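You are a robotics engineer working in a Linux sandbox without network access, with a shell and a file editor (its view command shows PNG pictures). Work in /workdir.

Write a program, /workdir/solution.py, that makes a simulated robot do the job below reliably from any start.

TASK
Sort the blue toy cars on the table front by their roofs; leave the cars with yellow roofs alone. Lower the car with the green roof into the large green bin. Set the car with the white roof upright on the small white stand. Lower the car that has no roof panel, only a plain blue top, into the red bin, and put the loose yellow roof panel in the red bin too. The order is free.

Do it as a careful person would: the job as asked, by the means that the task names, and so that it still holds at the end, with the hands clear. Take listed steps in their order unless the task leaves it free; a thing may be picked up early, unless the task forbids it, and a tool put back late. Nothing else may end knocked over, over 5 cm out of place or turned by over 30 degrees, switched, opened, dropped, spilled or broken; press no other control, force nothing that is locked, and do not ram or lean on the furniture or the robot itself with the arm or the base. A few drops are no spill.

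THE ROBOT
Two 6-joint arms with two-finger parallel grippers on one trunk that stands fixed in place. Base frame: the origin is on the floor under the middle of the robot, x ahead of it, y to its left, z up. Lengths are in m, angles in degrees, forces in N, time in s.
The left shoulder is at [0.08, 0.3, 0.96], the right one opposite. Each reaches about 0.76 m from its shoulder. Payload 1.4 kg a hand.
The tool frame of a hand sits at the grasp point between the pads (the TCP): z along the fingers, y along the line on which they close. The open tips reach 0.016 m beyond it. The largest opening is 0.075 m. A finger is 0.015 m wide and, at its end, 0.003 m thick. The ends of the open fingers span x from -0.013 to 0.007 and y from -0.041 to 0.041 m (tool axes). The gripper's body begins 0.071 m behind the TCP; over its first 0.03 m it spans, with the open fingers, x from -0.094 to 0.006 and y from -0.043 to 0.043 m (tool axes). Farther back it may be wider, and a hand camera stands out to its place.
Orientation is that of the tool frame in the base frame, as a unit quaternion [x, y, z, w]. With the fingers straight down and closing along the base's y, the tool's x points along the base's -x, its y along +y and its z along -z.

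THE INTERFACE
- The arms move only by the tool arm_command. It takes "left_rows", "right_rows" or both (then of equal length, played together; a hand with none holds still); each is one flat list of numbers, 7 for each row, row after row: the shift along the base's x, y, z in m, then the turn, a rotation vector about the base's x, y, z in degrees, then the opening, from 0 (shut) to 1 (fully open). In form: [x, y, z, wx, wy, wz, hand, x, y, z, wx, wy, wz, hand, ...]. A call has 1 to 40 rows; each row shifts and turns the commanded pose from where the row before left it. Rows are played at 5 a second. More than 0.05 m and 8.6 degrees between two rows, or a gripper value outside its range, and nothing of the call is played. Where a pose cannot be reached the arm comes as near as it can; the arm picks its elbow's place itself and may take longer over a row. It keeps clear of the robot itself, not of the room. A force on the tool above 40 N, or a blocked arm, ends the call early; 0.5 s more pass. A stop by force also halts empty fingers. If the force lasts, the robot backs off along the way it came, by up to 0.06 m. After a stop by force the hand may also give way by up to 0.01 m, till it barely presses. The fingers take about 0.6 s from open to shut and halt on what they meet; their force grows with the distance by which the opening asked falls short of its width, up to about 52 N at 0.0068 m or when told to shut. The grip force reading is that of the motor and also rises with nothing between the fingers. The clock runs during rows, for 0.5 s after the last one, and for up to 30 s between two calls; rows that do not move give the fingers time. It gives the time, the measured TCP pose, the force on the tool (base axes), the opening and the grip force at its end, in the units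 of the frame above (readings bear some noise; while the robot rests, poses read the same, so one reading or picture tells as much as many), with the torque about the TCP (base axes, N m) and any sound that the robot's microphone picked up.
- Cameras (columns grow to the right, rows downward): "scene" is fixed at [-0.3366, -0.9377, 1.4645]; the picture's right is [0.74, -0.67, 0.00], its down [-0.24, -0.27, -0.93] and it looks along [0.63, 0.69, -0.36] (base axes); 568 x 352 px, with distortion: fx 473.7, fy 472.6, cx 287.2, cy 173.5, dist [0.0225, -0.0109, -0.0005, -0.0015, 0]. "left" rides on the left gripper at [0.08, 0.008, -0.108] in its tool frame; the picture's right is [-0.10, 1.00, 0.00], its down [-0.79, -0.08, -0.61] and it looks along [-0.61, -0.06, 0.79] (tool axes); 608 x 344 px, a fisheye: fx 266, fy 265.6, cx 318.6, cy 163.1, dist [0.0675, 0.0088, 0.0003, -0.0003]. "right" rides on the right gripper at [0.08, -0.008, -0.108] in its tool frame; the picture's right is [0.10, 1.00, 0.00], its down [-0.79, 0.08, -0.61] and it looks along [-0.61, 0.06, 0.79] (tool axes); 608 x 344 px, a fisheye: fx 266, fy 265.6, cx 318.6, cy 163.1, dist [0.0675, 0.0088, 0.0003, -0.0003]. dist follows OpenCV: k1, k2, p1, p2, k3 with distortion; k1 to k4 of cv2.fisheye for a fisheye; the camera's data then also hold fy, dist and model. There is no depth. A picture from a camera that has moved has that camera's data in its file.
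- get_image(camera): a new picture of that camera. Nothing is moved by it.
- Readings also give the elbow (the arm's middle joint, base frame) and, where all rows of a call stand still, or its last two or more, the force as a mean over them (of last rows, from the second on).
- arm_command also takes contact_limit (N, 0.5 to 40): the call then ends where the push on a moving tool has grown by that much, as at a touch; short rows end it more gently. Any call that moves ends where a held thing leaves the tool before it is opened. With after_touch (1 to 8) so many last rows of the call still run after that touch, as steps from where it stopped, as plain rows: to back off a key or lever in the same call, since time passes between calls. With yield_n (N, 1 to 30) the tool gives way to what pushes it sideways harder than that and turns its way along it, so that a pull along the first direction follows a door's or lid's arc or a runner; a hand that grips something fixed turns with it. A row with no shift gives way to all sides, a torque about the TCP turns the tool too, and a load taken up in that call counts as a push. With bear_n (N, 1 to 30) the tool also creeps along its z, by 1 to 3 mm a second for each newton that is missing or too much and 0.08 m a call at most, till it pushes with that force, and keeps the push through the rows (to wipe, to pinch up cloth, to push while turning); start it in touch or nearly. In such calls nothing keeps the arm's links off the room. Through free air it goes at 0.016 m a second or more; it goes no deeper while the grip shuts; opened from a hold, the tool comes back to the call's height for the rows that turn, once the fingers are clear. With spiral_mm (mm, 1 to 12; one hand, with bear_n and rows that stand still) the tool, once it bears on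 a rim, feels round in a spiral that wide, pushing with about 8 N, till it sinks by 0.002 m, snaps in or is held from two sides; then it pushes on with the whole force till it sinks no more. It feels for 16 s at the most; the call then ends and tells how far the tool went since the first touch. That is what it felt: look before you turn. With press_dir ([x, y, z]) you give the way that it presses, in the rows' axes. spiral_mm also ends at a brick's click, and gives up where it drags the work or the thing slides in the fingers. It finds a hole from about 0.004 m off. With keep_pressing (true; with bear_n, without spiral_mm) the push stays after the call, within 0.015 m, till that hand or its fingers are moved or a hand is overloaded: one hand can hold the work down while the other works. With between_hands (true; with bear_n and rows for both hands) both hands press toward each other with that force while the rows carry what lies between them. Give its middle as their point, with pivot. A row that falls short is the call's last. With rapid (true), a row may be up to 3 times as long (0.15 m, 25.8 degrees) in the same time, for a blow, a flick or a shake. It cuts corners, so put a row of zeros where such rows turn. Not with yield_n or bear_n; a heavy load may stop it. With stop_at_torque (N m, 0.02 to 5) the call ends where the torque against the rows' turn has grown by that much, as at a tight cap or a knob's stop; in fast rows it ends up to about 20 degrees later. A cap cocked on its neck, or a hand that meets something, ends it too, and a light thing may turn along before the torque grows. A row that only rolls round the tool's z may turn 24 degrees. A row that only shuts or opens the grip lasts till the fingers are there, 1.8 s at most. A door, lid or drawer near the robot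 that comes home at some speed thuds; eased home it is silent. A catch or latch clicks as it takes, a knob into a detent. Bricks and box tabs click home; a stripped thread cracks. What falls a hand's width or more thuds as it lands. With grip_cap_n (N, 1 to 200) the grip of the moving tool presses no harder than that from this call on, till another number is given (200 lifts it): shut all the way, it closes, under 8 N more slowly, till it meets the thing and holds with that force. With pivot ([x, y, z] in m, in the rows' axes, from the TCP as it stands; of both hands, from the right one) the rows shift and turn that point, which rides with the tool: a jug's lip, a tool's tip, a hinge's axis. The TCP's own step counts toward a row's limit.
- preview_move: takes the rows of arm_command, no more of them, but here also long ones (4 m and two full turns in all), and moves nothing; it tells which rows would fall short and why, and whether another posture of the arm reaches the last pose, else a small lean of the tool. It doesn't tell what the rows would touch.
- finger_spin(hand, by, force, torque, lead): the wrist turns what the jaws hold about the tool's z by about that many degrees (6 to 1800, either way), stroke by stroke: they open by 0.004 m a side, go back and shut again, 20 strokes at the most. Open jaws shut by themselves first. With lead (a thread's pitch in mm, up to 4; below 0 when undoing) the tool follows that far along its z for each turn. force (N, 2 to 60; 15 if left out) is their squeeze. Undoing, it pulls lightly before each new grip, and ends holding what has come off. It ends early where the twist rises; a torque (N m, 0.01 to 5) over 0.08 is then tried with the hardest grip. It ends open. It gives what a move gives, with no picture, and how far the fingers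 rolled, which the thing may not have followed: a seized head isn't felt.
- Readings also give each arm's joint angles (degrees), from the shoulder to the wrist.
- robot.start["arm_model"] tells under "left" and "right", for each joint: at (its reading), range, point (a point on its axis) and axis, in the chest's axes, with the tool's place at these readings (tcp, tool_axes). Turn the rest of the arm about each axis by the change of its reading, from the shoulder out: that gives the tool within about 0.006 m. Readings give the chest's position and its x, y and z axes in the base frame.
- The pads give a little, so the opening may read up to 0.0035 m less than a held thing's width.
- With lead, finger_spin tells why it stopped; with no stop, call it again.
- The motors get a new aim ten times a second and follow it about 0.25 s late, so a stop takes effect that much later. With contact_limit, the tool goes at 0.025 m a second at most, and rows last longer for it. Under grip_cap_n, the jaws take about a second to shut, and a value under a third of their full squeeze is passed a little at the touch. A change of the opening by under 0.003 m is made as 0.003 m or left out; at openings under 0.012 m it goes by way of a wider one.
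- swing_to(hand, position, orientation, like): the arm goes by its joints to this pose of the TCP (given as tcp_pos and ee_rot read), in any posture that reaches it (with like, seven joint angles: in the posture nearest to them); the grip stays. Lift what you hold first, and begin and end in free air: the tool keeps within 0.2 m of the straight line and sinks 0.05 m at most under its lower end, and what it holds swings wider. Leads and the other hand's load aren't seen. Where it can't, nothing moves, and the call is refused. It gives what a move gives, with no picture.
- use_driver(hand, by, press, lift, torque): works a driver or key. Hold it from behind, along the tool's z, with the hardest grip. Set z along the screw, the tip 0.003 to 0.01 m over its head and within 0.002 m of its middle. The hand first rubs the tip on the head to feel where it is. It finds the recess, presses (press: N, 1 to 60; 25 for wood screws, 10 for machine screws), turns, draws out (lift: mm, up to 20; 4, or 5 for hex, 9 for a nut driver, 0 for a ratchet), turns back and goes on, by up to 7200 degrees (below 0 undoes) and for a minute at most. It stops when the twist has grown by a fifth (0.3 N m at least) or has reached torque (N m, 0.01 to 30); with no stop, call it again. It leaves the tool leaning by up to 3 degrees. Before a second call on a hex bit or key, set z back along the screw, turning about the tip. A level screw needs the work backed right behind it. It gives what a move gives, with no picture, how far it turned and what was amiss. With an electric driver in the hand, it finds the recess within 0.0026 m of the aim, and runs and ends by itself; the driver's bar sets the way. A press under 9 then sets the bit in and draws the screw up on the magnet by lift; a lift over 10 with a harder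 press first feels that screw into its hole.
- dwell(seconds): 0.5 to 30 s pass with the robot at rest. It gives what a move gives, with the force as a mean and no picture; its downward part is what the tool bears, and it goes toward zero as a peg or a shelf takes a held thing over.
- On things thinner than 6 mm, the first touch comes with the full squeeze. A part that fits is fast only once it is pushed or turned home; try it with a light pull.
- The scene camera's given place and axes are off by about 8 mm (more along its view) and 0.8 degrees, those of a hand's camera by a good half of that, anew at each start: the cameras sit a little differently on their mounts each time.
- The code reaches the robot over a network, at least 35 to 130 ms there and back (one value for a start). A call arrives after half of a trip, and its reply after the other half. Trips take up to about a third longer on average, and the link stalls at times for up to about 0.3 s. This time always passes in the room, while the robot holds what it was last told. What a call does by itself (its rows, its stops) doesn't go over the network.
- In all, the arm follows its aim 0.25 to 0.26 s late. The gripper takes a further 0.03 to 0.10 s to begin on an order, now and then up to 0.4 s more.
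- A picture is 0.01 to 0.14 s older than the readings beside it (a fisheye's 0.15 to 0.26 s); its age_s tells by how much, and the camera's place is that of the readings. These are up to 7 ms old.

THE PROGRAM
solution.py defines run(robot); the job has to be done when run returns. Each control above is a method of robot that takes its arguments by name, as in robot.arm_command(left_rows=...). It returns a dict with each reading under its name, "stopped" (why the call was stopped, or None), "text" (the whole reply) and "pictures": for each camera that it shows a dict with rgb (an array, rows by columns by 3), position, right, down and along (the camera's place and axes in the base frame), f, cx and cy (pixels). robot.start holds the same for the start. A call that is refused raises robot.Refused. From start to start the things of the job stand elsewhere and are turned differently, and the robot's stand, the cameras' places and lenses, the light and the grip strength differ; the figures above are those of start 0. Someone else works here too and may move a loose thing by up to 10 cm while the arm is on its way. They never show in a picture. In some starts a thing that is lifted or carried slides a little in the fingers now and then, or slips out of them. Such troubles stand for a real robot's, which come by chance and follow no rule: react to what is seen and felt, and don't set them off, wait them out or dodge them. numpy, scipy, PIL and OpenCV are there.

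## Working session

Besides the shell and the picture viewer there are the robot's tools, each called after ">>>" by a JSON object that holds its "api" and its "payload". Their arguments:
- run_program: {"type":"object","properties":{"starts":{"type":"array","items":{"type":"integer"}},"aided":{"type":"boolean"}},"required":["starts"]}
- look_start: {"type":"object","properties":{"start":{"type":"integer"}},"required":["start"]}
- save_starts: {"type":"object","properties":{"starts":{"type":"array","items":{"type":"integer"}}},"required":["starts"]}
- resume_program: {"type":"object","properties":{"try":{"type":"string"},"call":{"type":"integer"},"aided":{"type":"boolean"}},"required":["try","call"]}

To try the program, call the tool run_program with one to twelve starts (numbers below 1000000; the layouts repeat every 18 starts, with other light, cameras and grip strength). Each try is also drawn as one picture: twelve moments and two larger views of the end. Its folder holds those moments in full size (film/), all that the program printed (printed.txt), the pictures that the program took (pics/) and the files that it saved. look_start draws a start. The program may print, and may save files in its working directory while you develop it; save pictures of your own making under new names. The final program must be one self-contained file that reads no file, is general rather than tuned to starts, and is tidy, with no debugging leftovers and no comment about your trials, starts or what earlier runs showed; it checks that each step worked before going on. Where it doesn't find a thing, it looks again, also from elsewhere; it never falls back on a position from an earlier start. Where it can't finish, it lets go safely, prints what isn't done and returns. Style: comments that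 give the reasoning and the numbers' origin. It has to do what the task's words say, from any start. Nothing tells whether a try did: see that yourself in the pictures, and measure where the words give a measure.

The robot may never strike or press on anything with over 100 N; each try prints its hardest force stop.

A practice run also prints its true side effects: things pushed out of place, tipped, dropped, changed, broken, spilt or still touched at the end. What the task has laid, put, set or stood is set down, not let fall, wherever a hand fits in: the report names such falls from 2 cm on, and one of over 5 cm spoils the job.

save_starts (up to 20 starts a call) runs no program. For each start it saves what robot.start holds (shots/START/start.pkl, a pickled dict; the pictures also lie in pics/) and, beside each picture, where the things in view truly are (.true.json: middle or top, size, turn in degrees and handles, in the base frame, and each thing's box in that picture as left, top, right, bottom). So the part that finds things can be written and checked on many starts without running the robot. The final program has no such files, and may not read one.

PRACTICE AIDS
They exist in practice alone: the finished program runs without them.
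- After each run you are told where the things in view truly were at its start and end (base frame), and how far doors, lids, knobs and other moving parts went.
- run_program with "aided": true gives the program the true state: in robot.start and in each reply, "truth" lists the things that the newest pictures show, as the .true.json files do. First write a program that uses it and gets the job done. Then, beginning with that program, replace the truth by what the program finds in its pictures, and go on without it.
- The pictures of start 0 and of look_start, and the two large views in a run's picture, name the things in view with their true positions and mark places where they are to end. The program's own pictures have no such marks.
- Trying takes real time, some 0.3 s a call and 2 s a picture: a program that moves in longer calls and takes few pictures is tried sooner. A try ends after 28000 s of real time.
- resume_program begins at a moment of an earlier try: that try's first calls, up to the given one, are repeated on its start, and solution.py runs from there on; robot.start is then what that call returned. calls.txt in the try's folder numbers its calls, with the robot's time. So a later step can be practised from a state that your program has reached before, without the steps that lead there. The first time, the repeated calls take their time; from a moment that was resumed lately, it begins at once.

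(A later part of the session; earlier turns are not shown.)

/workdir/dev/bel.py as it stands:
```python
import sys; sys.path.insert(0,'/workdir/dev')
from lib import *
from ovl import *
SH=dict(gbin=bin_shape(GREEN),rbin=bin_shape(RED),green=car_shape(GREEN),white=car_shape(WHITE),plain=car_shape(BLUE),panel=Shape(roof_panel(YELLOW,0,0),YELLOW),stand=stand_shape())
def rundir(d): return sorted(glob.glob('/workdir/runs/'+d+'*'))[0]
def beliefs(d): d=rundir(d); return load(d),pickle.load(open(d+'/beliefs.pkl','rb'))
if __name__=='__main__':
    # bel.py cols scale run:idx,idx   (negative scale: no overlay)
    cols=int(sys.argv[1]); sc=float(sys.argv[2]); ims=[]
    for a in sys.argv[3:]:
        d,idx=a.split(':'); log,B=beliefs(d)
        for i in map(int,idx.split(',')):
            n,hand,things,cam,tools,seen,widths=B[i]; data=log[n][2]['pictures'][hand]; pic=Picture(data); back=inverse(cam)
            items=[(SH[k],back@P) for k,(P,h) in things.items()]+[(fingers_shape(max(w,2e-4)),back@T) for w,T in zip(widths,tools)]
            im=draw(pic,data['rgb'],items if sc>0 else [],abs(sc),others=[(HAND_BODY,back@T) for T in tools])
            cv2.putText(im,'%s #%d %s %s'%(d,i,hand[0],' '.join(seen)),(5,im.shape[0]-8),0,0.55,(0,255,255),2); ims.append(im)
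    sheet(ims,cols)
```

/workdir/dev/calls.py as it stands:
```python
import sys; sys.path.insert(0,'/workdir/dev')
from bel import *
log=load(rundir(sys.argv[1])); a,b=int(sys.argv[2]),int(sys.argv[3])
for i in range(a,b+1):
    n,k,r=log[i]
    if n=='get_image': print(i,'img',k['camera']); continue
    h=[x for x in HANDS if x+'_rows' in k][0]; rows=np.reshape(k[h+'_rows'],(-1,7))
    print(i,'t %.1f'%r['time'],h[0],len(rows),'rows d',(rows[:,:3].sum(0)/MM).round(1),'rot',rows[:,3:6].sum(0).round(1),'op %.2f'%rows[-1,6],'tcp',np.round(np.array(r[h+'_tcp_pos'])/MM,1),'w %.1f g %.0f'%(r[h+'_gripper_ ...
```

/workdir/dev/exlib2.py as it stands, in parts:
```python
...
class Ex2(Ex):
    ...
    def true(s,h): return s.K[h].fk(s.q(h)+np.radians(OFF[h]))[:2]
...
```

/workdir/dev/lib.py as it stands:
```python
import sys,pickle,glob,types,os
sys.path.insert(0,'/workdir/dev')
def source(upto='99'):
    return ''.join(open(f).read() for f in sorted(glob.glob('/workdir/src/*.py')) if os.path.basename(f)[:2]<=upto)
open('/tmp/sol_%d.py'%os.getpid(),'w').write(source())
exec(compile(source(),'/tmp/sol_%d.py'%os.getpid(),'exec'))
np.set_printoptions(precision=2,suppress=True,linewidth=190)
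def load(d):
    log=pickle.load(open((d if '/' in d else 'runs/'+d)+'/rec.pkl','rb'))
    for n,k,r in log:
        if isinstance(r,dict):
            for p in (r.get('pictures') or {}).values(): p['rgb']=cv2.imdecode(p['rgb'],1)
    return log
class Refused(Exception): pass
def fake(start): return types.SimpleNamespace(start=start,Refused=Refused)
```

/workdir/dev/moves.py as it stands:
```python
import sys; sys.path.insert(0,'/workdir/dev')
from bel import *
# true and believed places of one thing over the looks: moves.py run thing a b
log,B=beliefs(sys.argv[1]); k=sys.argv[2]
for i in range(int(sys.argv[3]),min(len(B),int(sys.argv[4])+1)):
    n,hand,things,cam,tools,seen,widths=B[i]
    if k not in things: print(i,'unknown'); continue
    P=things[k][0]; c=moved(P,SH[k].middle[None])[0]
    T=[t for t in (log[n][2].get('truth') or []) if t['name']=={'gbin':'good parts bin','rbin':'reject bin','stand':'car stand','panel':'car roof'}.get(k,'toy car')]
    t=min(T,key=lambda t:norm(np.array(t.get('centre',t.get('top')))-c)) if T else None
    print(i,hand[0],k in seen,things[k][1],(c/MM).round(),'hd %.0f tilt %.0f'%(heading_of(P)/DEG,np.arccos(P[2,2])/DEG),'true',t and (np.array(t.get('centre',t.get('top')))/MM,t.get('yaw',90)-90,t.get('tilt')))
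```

View /workdir/runs/027_start58/film.png

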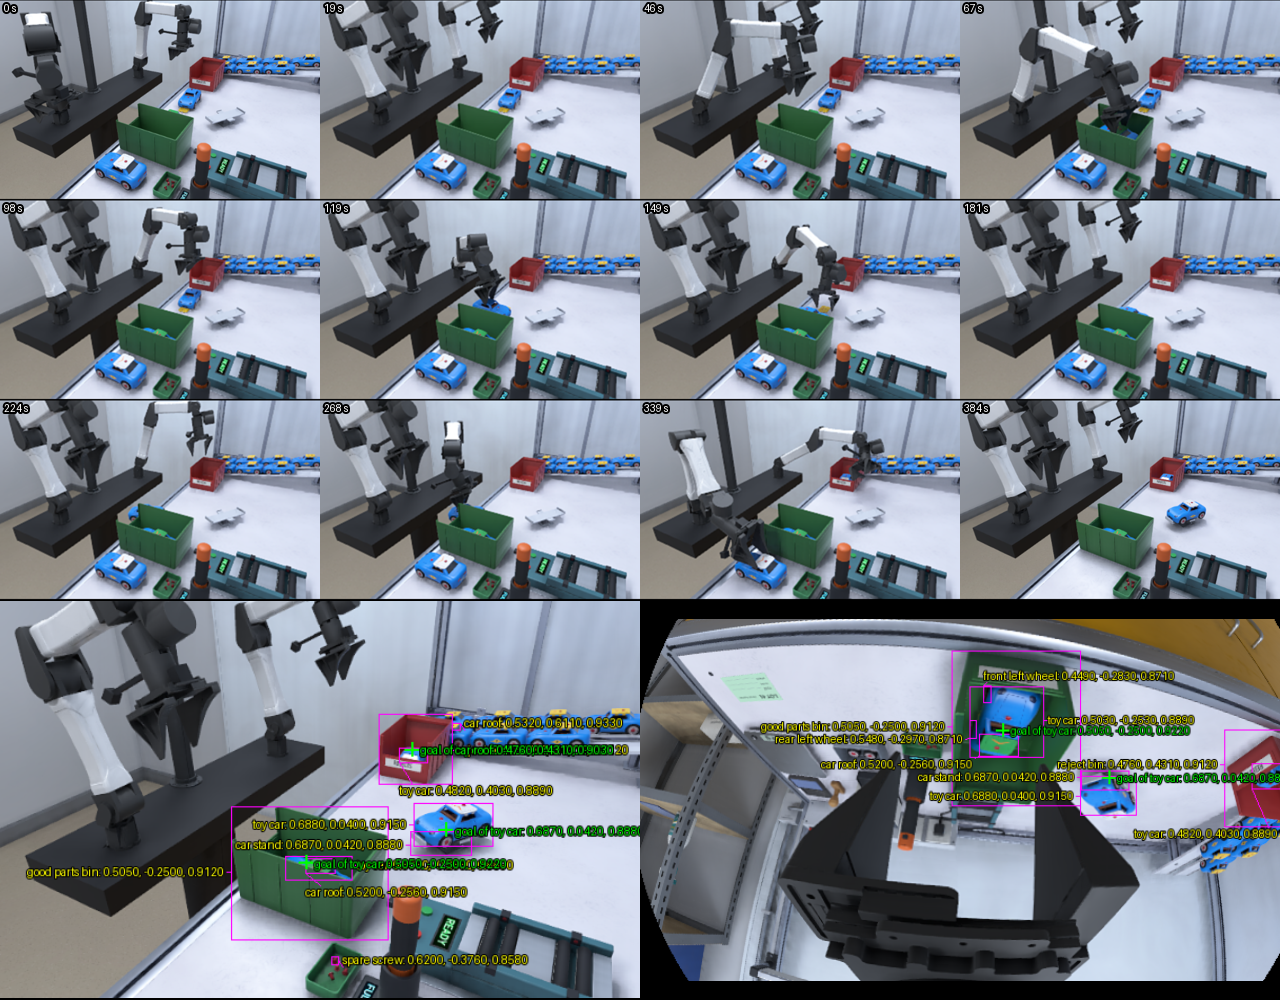

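```bash
cd /workdir && export OMP_NUM_THREADS=1; python dev/calls.py 027_start58 114 124; echo; python dev/calls.py 027_start58 148 160; echo; grep -n -B8 -A3 TROUBLE runs/027_start19/trace.txt; cat dev/grips.py; cat dev/tips.py
```

```text
114 t 201.7 l 1 rows d [ 0.3 -0.8  1.4] rot [-0.1 -0.1 -0.2] op 1.00 tcp [455.5 -80.3 934.1] w 74.7 g 0 F [ 2. -4.  1.] 
115 img left
116 t 203.3 l 3 rows d [ 0.1 -0.1 -9.2] rot [ 0.   0.4 -0.5] op 1.00 tcp [454.7 -81.7 928.1] w 74.7 g 0 F [ 0. -1.  2.] 
117 t 204.0 l 1 rows d [ 0.   0.  -3.9] rot [0. 0. 0.] op 1.00 tcp [454.5 -81.  924.1] w 74.7 g 0 F [-4.  4.  2.] 
118 t 205.6 l 4 rows d [0. 0. 0.] rot [0. 0. 0.] op 0.00 tcp [455.7 -80.9 923.1] w 50.8 g 55 F [-1.  1.  1.] 
119 t 207.0 l 4 rows d [ 5.7 -4.9 52.8] rot [-2.7 -3.2  0.1] op 0.00 tcp [457.4 -81.1 950.2] w 50.8 g 56 F [ 1. -2. -1.] 
120 img left
121 t 211.0 l 30 rows d [ 10.  512.  124.8] rot [-12.6  -3.4  87.7] op 0.00 tcp [ 491.5  -23.2 1064.1] w 0.0 g 35 F [-2.  0. -0.] stopped in row 11 (left hand): the held 
122 t 212.4 l 4 rows d [0. 0. 0.] rot [0. 0. 0.] op 0.00 tcp [ 491.5  -23.2 1064.2] w 0.0 g 35 F [-1.  1.  0.] 
123 t 214.4 l 7 rows d [-0.7  2.  55.8] rot [-1.6 -3.6 -1.3] op 0.00 tcp [ 491.7  -20.1 1124.8] w 0.0 g 35 F [-4.  3. -4.] 
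124 t 216.2 l 4 rows d [0. 0. 0.] rot [0. 0. 0.] op 1.00 tcp [ 491.9  -20.4 1118.9] w 74.5 g 0 F [ 2. -3.  4.] 

148 t 270.2 l 1 rows d [ 0.6 -0.5  1.5] rot [-0.1 -0.2 -0. ] op 1.00 tcp [330.9 -98.8 923.8] w 74.5 g 0 F [ 0. -0. -2.] 
149 img left
150 t 272.2 l 4 rows d [ -0.5  -0.5 -10.2] rot [-0.1 -0.3  0.1] op 1.00 tcp [331. -99. 918.] w 74.5 g 0 F [ 3. -5.  2.] 
151 t 272.9 l 1 rows d [ 0.   0.  -3.2] rot [0. 0. 0.] op 1.00 tcp [330.9 -99.4 915.7] w 74.5 g 0 F [ 3. -5.  2.] 
152 t 274.5 l 4 rows d [0. 0. 0.] rot [0. 0. 0.] op 0.00 tcp [330.9 -97.8 915.4] w 50.5 g 56 F [-1.  0.  1.] 
153 t 275.9 l 4 rows d [ 3.7  0.9 36.2] rot [-1.  -1.5  0.2] op 0.00 tcp [331.1 -97.2 940. ] w 50.5 g 56 F [-1.  2. -4.] 
154 img left
155 t 283.8 l 33 rows d [131.6 530.1 146.7] rot [-34.   -8.8  74.4] op 0.00 tcp [ 462.   428.8 1090.5] w 50.4 g 54 F [4. 1. 1.] 
156 img left
157 t 287.6 l 18 rows d [  10.2   10.  -143.4] rot [ 0.2 36.  -5.6] op 0.00 tcp [ 476.7  424.8 1032.7] w 0.0 g 36 F [ 1. -0.  1.] stopped in row 11 (left hand): the held 
158 t 289.0 l 4 rows d [0. 0. 0.] rot [0. 0. 0.] op 0.00 tcp [ 476.7  424.8 1032.6] w 0.0 g 36 F [ 0. -0.  0.] 
159 t 291.0 l 7 rows d [-0.9 -0.3 68.5] rot [  2.9 -10.7   0.4] op 0.00 tcp [ 477.3  424.5 1096.5] w 0.0 g 36 F [5. 2. 4.] 
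160 t 292.7 l 4 rows d [0. 0. 0.] rot [0. 0. 0.] op 1.00 tcp [ 476.7  424.2 1098.1] w 74.7 g 0 F [-2.  0. -2.] 

49-clear 56 6 plan plain left cost 50 width 52 lean 41  -> 
50-clear 25 8 plan plain left cost 124 width 52 lean 56 bench -> 
51-clear 41 25 plan plain left cost 13 width 52 lean 56  -> bench
52-TAKE plain
53-  look#38 call 121 l tcp [ 0.534 -0.068  0.964] w 74.9 gbin plain stand
54-  look#39 call 127 l tcp [ 0.535 -0.07   0.926] w 74.9 plain gbin stand
55-  look#40 call 132 l tcp [ 0.536 -0.07   0.946] w 50.6 plain gbin stand
56-SET_DOWN plain
57:TROUBLE the left arm was stopped: stopped in row 35 (left hand): the held thing left the tool; the commanded pose is now the measured one
58-  look#41 call 139 l tcp [0.57  0.406 1.054] w 74.9 rbin plain
59-  look#42 call 141 l tcp [0.682 0.098 1.002] w 74.9 stand
60-  look#43 call 144 r tcp [ 0.498 -0.399  1.006] w 74.6 gbin white green
import sys; sys.path.insert(0,'/workdir/dev')
from bel import *
# plain car: fingertips before shutting, after shutting, and after the lift
rows=[]
for d in sorted(sum([glob.glob('/workdir/runs/'+a+'*') for a in sys.argv[1:]],[])):
  d=d.split('/')[-1]
  try: log,B=beliefs(d)
  except Exception: continue
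  for i,(n,hand,things,cam,tools,seen,widths) in enumerate(B[:-1]):
    k='plain'
    if k not in things or things[k][1] or B[i+1][2].get(k,(0,0))[1]!=hand: continue
    h=HANDS.index(hand); P=things[k][0]
    rd=lambda r: pose_from(r[hand+'_tcp_pos'],Rotation.from_quat(r[hand+'_ee_rot']).as_matrix().T)
    c=[j for j in range(n,B[i+1][0]) if log[j][0]=='arm_command' and log[j][1][hand+'_rows'][-1]==0][0]
    out=[]
    for j in (c-1,c):
        T=tools[h]@inverse(rd(log[n-1][2]))@rd(log[j][2]); L=inverse(P)@T; tips=moved(L,TIP*[1,.052,1])/MM; out.append(tips)
    L2=inverse(B[i+1][2][k][0])@B[i+1][4][h]; t2=moved(L2,TIP*[1,.052,1])/MM
    tr=[t['centre'] for t in (log[B[i+1][0]][2].get('truth') or []) if t['name']=='toy car']; cc=moved(B[i+1][2][k][0],np.array([[0,0,0.0345]]))[0]
    e=min((np.array(t)-cc for t in tr),key=norm)[2]/MM if tr else np.nan
    rows.append((np.arccos(-L[2,2])/DEG,'%s #%d lean %.0f from %s side %.1f x %.0f y %.1f z %.1f (%.1f) -> %.1f w %.1f | lifted z %.1f (%+.0f) w %.1f'%(d,i,np.arccos(-L[2,2])/DEG,'rear' if L[0,2]>0 else 'front',np.arcsin(L[2,1])/DEG,out[0][:,0].mean(),out[0][:,1].mean(),out[0][:,2].min(),np.sort(out[0][:,2])[1]-out[0][:,2].min(),out[1][:,2].min(),log[c][2][hand+'_gripper_width']/MM,t2[:,2].min(),e,B[i+1][6][h]/MM)))
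for r in sorted(rows): print(r[1])
import sys; sys.path.insert(0,'/workdir/dev')
from bel import *
# fingertip height in the car before the grip and while held, from the believed tool and the believed / true car
for d in sys.argv[2:]:
  log,B=beliefs(d); k=sys.argv[1]; out=[]
  for i,(n,hand,things,cam,tools,seen,widths) in enumerate(B):
    if k not in things: continue
    held=things[k][1]==hand; nxt=i+1<len(B) and B[i+1][2].get(k,(0,0))[1]==hand
    if not(held or nxt): continue
    h=HANDS.index(hand); P=things[k][0]; L=inverse(P)@tools[h]; tips=moved(L,TIP*[1,widths[h],1])/MM
    c=moved(P,np.array([[0,0,0.0345]]))[0]; T=[t['centre'] for t in (log[n][2].get('truth') or []) if t['name']=='toy car']
    e=min((np.array(t)-c for t in T),key=norm)[2]/MM if T else np.nan
    out.append(('%.0f(%+.0f)w%.0f'%(tips[:,2].min(),e,widths[h]/MM)) if held else '| #%d lean %.0f x %.0f z %.1f:'%(i,np.arccos(-L[2,2])/DEG,tips[:,0].mean(),tips[:,2].min()))
  print(d,*out)
```

```bash
cd /workdir && ls runs | tr '\n' ' '; echo; for d in runs/0[12]*; do if [ -f $d/trace.txt ]; then awk -v d=$d '/^TAKE/{t=$2;n[t]++} /left the tool|not in the hand|too little/{print d, t, substr($0,1,70)}' $d/trace.txt; fi; done; echo; for k in green white plain panel; do echo $k $(cat runs/02[0-9]*/trace.txt | grep -c "^TAKE $k"); done
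```

```text
003_start1 004_start3 005_start3 006_start3 007_start3 008_start3 009_start1 009_start8 010_start0 011_start0 011_start14 011_start6 012_start0 013_start0 013_start14 014_start0 014_start14 014_start3 015_start1 015_start2 015_start4 015_start5 015_start6 015_start7 015_start8 015_start9 016_start4 017_start4 018_start4 019_start4 020_start1 020_start10 020_start12 020_start13 020_start15 020_start16 020_start17 020_start47 021_start10 022_start19 022_start22 022_start24 022_start25 022_start28 022_start32 022_start35 022_start40 023_start19 024_start19 025_start2 025_start3 026_start55 026_start56 026_start57 026_start58 026_start59 026_start60 026_start61 026_start62 026_start63 026_start64 026_start66 026_start67 027_start19 027_start55 027_start58 027_start64 027_start67 027_start73 
runs/013_start0 white TROUBLE the car with the white roof is not in the hand as it should be
runs/013_start14 green TROUBLE the right arm was stopped: stopped in row 4 (right hand): the 
runs/015_start1 panel TROUBLE the loose yellow roof panel is not in the hand as it should be
runs/015_start1 panel TROUBLE the loose yellow roof panel is not in the hand as it should be
runs/015_start1 panel TROUBLE the loose yellow roof panel is not in the hand as it should be
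runs/015_start1 plain TROUBLE the car with no roof panel is not in the hand as it should be
runs/015_start1 plain TROUBLE the car with no roof panel is not in the hand as it should be
runs/015_start1 plain TROUBLE the car with no roof panel is not in the hand as it should be
runs/015_start1 plain TROUBLE the car with no roof panel is not in the hand as it should be
runs/015_start4 white TROUBLE the right arm was stopped: stopped in row 4 (right hand): the 
runs/015_start4 white TROUBLE the right arm was stopped: stopped in row 10 (right hand): the
runs/015_start9 plain TROUBLE the car with no roof panel is not in the hand as it should be
runs/018_start4 white TROUBLE the right arm was stopped: stopped in row 3 (right hand): the 
runs/020_start1 plain TROUBLE the fingers have too little of the car with no roof panel
runs/020_start1 plain TROUBLE the fingers have too little of the car with no roof panel
runs/020_start10 panel TROUBLE the loose yellow roof panel is not in the hand as it should be
runs/022_start19 plain TROUBLE the car with no roof panel is not in the hand as it should be
runs/022_start19 plain TROUBLE the right arm was stopped: stopped in row 4 (right hand): the 
runs/022_start19 plain TROUBLE the fingers have too little of the car with no roof panel
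runs/022_start19 plain TROUBLE the left arm was stopped: stopped in row 28 (left hand): the h
runs/022_start19 white TROUBLE the right arm was stopped: stopped in row 4 (right hand): the 
runs/022_start28 plain TROUBLE the car with no roof panel is not in the hand as it should be
runs/022_start28 plain TROUBLE the car with no roof panel is not in the hand as it should be
runs/026_start55 plain TROUBLE the fingers have too little of the car with no roof panel
runs/026_start55 plain TROUBLE the fingers have too little of the car with no roof panel
runs/026_start63 green TROUBLE the right arm was stopped: stopped in row 5 (right hand): the 
runs/026_start63 green TROUBLE the right arm was stopped: stopped in row 5 (right hand): the 
runs/026_start63 green TROUBLE the right arm was stopped: stopped in row 5 (right hand): the 
runs/026_start66 plain TROUBLE the left arm was stopped: stopped in row 5 (left hand): the he
runs/026_start67 plain TROUBLE the left arm was stopped: stopped in row 8 (left hand): the he
runs/027_start19 plain TROUBLE the left arm was stopped: stopped in row 35 (left hand): the h
runs/027_start58 plain TROUBLE the left arm was stopped: stopped in row 11 (left hand): the h
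runs/027_start58 plain TROUBLE the left arm was stopped: stopped in row 11 (left hand): the h

green 41
white 47
plain 88
panel 55
```

```bash
cd /workdir && export OMP_NUM_THREADS=1; python dev/tips.py plain 027_start58 027_start19 027_start55 027_start73 027_start67 027_start64; python dev/calls.py 027_start19 126 137; cat dev/bel.py
```

```text
027_start58 | #21 lean 26 x -16 z 56.4: 52(-1)w50 54(-2)w50 54(+0)w50 | #38 lean 42 x -16 z 58.8: 48(-1)w51 | #47 lean 19 x -13 z 57.8: 50(+0)w50 51(-7)w50
027_start19 | #21 lean 61 x -23 z 56.8: 48(-1)w51 49(-1)w51 49(-0)w51 | #39 lean 41 x -13 z 58.4: 49(-1)w51
027_start55 | #22 lean 61 x -21 z 59.1: 52(-1)w50 52(-0)w50 52(-1)w50 | #39 lean 52 x -18 z 60.5: 51(+0)w50 51(+0)w50 51(-0)w50 | #45 lean 40 x -15 z 55.3: 50(-1)w50 50(-2)w50 50(+0)w50 50(+0)w50
027_start73 | #22 lean 61 x -21 z 58.7: 47(-1)w51 47(+0)w51 47(-0)w51 | #40 lean 45 x -14 z 56.7: 48(-0)w51 48(-1)w51 48(-1)w51 48(-1)w51
027_start67 | #34 lean 7 x -16 z 56.0: 48(-1)w51 49(-2)w51 50(-1)w51 50(-2)w51 50(-2)w51
027_start64 | #22 lean 30 x -16 z 58.3: 49(-1)w51 49(+0)w51 49(-4)w51 49(-7)w51 49(-4)w51 | #43 lean 32 x -18 z 55.9: 50(-3)w51 50(+0)w51 49(-1)w51 50(+0)w51
126 t 236.8 l 1 rows d [ 0.1 -0.6  2.6] rot [-0.2 -0.2 -0.1] op 1.00 tcp [535.7 -72.6 928.8] w 74.9 g 0 F [-6.  5. -2.] 
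127 img left
128 t 238.5 l 3 rows d [ 0.5 -0.2  2.8] rot [-0.6 -0.8  0.2] op 1.00 tcp [536.4 -73.5 923.8] w 74.9 g 0 F [ 4. -4.  2.] 
129 t 239.4 l 1 rows d [ 0.   0.  -4.7] rot [0. 0. 0.] op 1.00 tcp [535.6 -72.6 916.4] w 74.9 g 0 F [ 5. -5.  1.] 
130 t 241.0 l 4 rows d [0. 0. 0.] rot [0. 0. 0.] op 0.00 tcp [536.2 -72.3 920.3] w 50.6 g 56 F [ 3. -3.  0.] 
131 t 242.5 l 4 rows d [ 3.7 -3.8 30.5] rot [-1.1 -1.7  0.4] op 0.00 tcp [536.8 -73.8 948.6] w 50.6 g 56 F [-5.  6. -3.] 
132 img left
133 t 250.7 l 35 rows d [136.4 478.  152.6] rot [  5.2 -32.3 -18.3] op 0.00 tcp [ 679.9  402.2 1091.1] w 0.0 g 0 F [ 2. -0. -0.] stopped in row 35 (left hand): the held 
134 t 252.2 l 4 rows d [0. 0. 0.] rot [0. 0. 0.] op 0.00 tcp [ 679.2  402.5 1089.5] w 0.0 g 38 F [ 1. -0.  0.] 
135 t 254.0 l 6 rows d [-4.8 -3.1 68.7] rot [-0.2 -6.8  2.3] op 0.00 tcp [ 676.1  400.5 1158. ] w 0.0 g 37 F [-4. -2. -4.] 
136 t 255.9 l 4 rows d [0. 0. 0.] rot [0. 0. 0.] op 1.00 tcp [ 676.6  400.6 1153.8] w 74.9 g 0 F [-2. -0. -2.] 
137 t 259.1 l 13 rows d [-406.9  -99.2  -32.5] rot [ 0.1 50.1 24.4] op 1.00 tcp [ 271.7  298.5 1127.6] w 74.9 g 0 F [3. 0. 3.] 
import sys; sys.path.insert(0,'/workdir/dev')
from lib import *
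from ovl import *
SH=dict(gbin=bin_shape(GREEN),rbin=bin_shape(RED),green=car_shape(GREEN),white=car_shape(WHITE),plain=car_shape(BLUE),panel=Shape(roof_panel(YELLOW,0,0),YELLOW),stand=stand_shape())
def rundir(d): return sorted(glob.glob('/workdir/runs/'+d+'*'))[0]
def beliefs(d): d=rundir(d); return load(d),pickle.load(open(d+'/beliefs.pkl','rb'))
if __name__=='__main__':
    # bel.py cols scale run:idx,idx   (negative scale: no overlay)
    cols=int(sys.argv[1]); sc=float(sys.argv[2]); ims=[]
    for a in sys.argv[3:]:
        d,idx=a.split(':'); log,B=beliefs(d)
        for i in map(int,idx.split(',')):
            n,hand,things,cam,tools,seen,widths=B[i]; data=log[n][2]['pictures'][hand]; pic=Picture(data); back=inverse(cam)
            items=[(SH[k],back@P) for k,(P,h) in things.items()]+[(fingers_shape(max(w,2e-4)),back@T) for w,T in zip(widths,tools)]
            im=draw(pic,data['rgb'],items if sc>0 else [],abs(sc),others=[(HAND_BODY,back@T) for T in tools])
            cv2.putText(im,'%s #%d %s %s'%(d,i,hand[0],' '.join(seen)),(5,im.shape[0]-8),0,0.55,(0,255,255),2); ims.append(im)
    sheet(ims,cols)
```

```bash
cd /workdir && ls shots | head -30; ls shots/3 shots/3/pics; python - <<'E'
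import json,glob
f=sorted(glob.glob('/workdir/shots/3/**/*scene*.true.json',recursive=True))[0]
for t in json.load(open(f)) if isinstance(json.load(open(f)),list) else json.load(open(f)).get('things',[]): print(t)
E
ls runs/024_start19 runs/023_start19; cat runs/024_start19/printed.txt runs/023_start19/printed.txt; cat runs/024_start19/trace.txt; ls dev
```

```text
0
1
10
12
13
14
15
16
17
18
19
2
20
26
3
32
4
47
5
6
7
8
9
shots/3:
pics
start.pkl

shots/3/pics:
000_left.json
000_left.png
000_left.true.json
000_right.json
000_right.png
000_right.true.json
000_scene.json
000_scene.png
000_scene.true.json
{'name': 'toy car', 'centre': [0.475, -0.095, 0.885], 'size': [0.084, 0.164, 0.054], 'yaw': -90.0, 'tilt': 0, 'foot_top_z': [0.857, 0.912], 'box': [303, 220, 349, 264]}
{'name': 'good parts bin', 'centre': [0.505, -0.25, 0.912], 'size': [0.15, 0.235, 0.125], 'yaw': -90.0, 'tilt': 0, 'foot_top_z': [0.85, 0.975], 'handles': [[0.391, -0.25, 0.915]], 'box': [195, 197, 335, 324]}
{'name': 'toy car', 'centre': [0.475, -0.42, 0.885], 'size': [0.084, 0.164, 0.054], 'yaw': -90.0, 'tilt': 0, 'foot_top_z': [0.857, 0.912], 'box': [136, 271, 218, 341]}
{'name': 'car stand', 'top': [0.687, 0.042, 0.888], 'size': [0.09, 0.12], 'yaw': -35.0, 'box': [387, 240, 483, 277]}
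{'name': 'toy car', 'centre': [0.47, 0.161, 0.885], 'size': [0.084, 0.164, 0.054], 'yaw': -43.0, 'tilt': 0, 'foot_top_z': [0.857, 0.912], 'box': [351, 190, 420, 221]}
{'name': 'reject bin', 'centre': [0.512, 0.415, 0.912], 'size': [0.15, 0.235, 0.125], 'yaw': -150.0, 'tilt': 0, 'foot_top_z': [0.85, 0.975], 'handles': [[0.455, 0.514, 0.915]], 'box': [423, 138, 491, 215]}
{'name': 'car roof', 'centre': [0.488, 0.06, 0.853], 'size': [0.057, 0.045, 0.007], 'yaw': -90.0, 'tilt': 0, 'foot_top_z': [0.85, 0.857], 'box': [348, 222, 377, 236]}
{'name': 'front right wheel', 'centre': [0.41, 0.151, 0.867], 'moves': 'turns', 'axis': [0.73, -0.69, 0.0], 'pivot': [0.41, 0.151, 0.867], 'now': 0.3, 'shut_open': [0.0, 360.0]}
{'name': 'rear right wheel', 'centre': [0.478, 0.223, 0.867], 'moves': 'turns', 'axis': [0.73, -0.69, 0.0], 'pivot': [0.478, 0.223, 0.867], 'now': 0.3, 'shut_open': [0.0, 360.0]}
{'name': 'front left wheel', 'centre': [0.426, -0.457, 0.867], 'moves': 'turns', 'axis': [0.0, -1.0, 0.0], 'pivot': [0.426, -0.457, 0.867], 'now': 0.0, 'shut_open': [0.0, 360.0], 'box': [136, 293, 148, 311]}
{'name': 'car roof', 'centre': [0.492, -0.42, 0.911], 'size': [0.057, 0.045, 0.007], 'yaw': -90.0, 'tilt': 0, 'foot_top_z': [0.908, 0.915], 'box': [158, 275, 198, 300]}
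{'name': 'front left wheel', 'centre': [0.463, 0.1, 0.867], 'moves': 'turns', 'axis': [0.73, -0.69, 0.0], 'pivot': [0.463, 0.1, 0.867], 'now': 0.3, 'shut_open': [0.0, 360.0], 'box': [359, 210, 374, 223]}
{'name': 'rear left wheel', 'centre': [0.532, 0.173, 0.867], 'moves': 'turns', 'axis': [0.73, -0.69, 0.0], 'pivot': [0.532, 0.173, 0.867], 'now': 0.3, 'shut_open': [0.0, 360.0], 'box': [401, 211, 414, 224]}
{'name': 'rear left wheel', 'centre': [0.526, -0.457, 0.867], 'moves': 'turns', 'axis': [0.0, -1.0, 0.0], 'pivot': [0.526, -0.457, 0.867], 'now': 0.0, 'shut_open': [0.0, 360.0], 'box': [163, 320, 175, 341]}
{'name': 'front left wheel', 'centre': [0.473, 0.575, 0.878], 'moves': 'turns', 'axis': [-0.01, -1.0, 0.0], 'pivot': [0.473, 0.575, 0.878], 'now': 0.1, 'shut_open': [0.0, 360.0]}
{'name': 'car roof', 'centre': [0.532, 0.611, 0.933], 'size': [0.057, 0.045, 0.007], 'yaw': -90.0, 'tilt': 9, 'foot_top_z': [0.926, 0.94], 'box': [489, 150, 510, 157]}
runs/023_start19:
beliefs.pkl
calls.txt
film
film.png
pics
printed.txt
rec.pkl
solution.py
trace.txt

runs/024_start19:
beliefs.pkl
calls.txt
film
film.png
pics
printed.txt
rec.pkl
solution.py
trace.txt
398.90336961674177
the car with no roof panel is not where it was
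NOT done: the car with the green roof to the green bin
NOT done: the loose yellow roof panel to the red bin
NOT done: the car with no roof panel to the red bin
NOT done: the car with the white roof to the white stand
Traceback (most recent call last):
  File "solution.py", line 1709, in run
    try: _run(rec)
         ~~~~^^^^^
  File "solution.py", line 1653, in run
    Job(robot).run()
    ~~~~~~~~~~~~~~^^
  File "solution.py", line 1716, in _jrun
    self.inspect(w.plain_car)
    ~~~~~~~~~~~~^^^^^^^^^^^^^
  File "solution.py", line 1417, in inspect
    return self.find(thing)
           ~~~~~~~~~^^^^^^^
  File "solution.py", line 1400, in find
    raise Trouble(f'{thing.name} was not found')
<run_path>.Trouble: the car with no roof panel was not found
  look#0 call 4 l tcp [0.263 0.375 1.132] w 74.9 rbin
  look#1 call 6 l tcp [0.304 0.235 1.144] w 74.9 rbin
  look#2 call 8 l tcp [0.309 0.042 1.121] w 74.9 gbin
  look#3 call 10 l tcp [0.481 0.073 1.075] w 74.9 rbin gbin stand
  look#4 call 13 r tcp [ 0.267 -0.378  1.122] w 74.9 gbin white
  look#5 call 15 r tcp [ 0.307 -0.236  1.143] w 74.9 gbin white
  look#6 call 17 r tcp [ 0.317 -0.042  1.119] w 74.9 stand
  look#7 call 19 r tcp [ 0.481 -0.071  1.068] w 74.9 gbin rbin stand
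  look#8 call 22 l tcp [0.572 0.41  1.053] w 74.9 rbin plain
  look#9 call 24 l tcp [0.597 0.362 1.054] w 74.9 rbin plain
plan plain left cost 399 width 52 lean 62  -> 
TAKE plain
  look#10 call 27 l tcp [0.725 0.371 0.973] w 74.9 rbin plain
  look#11 call 35 l tcp [0.72  0.376 0.929] w 74.9
TROUBLE the car with no roof panel is not where it was
bel.py
calls.py
cam.py
camtruth.py
carve.npy
carve.py
crop.py
e1.py
e2.py
e3.py
e4.py
e5.py
e6.py
e7.py
elbow.py
err.py
exlib.py
exlib2.py
fiterr.py
fstand.py
gov.py
grips.py
ident.py
ident2.py
inhand.py
kin.py
layouts.py
lib.py
logm.py
mkres.py
model3.py
mont.py
moves.py
ov.py
ovl.py
plot.py
rec.py
recm.py
rect.py
refine.py
rf2.py
rf3.py
set3.py
sfm.pkl
sfm.py
sub.py
t1.py
t2.py
t5.py
t6.py
tips.py
tplan.py
trace.py
truth.py
tstand.py
tsurvey.py
wat.py
x2.pkl
```

```bash
cd /workdir && export OMP_NUM_THREADS=1; python dev/bel.py 2 1.3 027_start58:39,48,49 027_start19:40; cat dev/wat.py; python dev/moves.py 027_start58 plain 36 50
```

```text
import sys; sys.path.insert(0,'/workdir/dev')
from bel import *
NAMES=dict(gbin='green_bin',rbin='red_bin',green='green_car',white='white_car',plain='plain_car',panel='panel',stand='stand')
def world_at(run,i):
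    """A world with the beliefs of look i (no arm errors)."""
    log,B=beliefs(run); w=World(fake(log[0][2])); n=B[i][0]
    r=[x[2] for x in log[:n] if x[0]!='get_image'][-1]
    for a in w.arms: a.read(r)
    first={}
    for b in B[:i+1]:
        for k,(P,h) in b[2].items(): first.setdefault(k,P)
    for k,P in first.items(): t=getattr(w,NAMES[k]); w.put(t,P,UNKNOWN); w.mark_out(t); t.base=None
    for k,(P,h) in B[i][2].items():
        t=getattr(w,NAMES[k])
        if h: a=w.arms[HANDS.index(h)]; w.put(t,inverse(B[i][4][HANDS.index(h)])@P,SLID,a)
        else: w.put(t,P,UNKNOWN)
    return w
36 r True None [485. -71. 883.] hd -3 tilt 0 true (array([484., -72., 885.]), -3.0, 0)
37 l True None [485. -70. 883.] hd -3 tilt 0 true (array([484., -72., 885.]), -3.0, 0)
38 l True None [485. -70. 883.] hd -3 tilt 0 true (array([484., -72., 885.]), -3.0, 0)
39 l True left [486. -71. 909.] hd -2 tilt 0 true (array([486., -74., 910.]), -3.0, 0)
40 unknown
41 unknown
42 unknown
43 unknown
44 unknown
45 r True None [359. -82. 883.] hd 15 tilt 6 true (array([361., -83., 879.]), 15.0, 9)
46 l True None [359. -82. 880.] hd 16 tilt 8 true (array([361., -83., 879.]), 15.0, 9)
47 l True None [360. -82. 878.] hd 16 tilt 8 true (array([361., -83., 879.]), 15.0, 9)
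48 l True left [359. -80. 901.] hd 16 tilt 9 true (array([361., -81., 903.]), 16.0, 9)
49 l True left [ 473.  440. 1048.] hd 95 tilt 32 true (array([ 482.,  436., 1042.]), -260.0, 33)
50 l True None [477. 404. 887.] hd 92 tilt 1 true (array([482., 403., 889.]), -268.0, 0)
```

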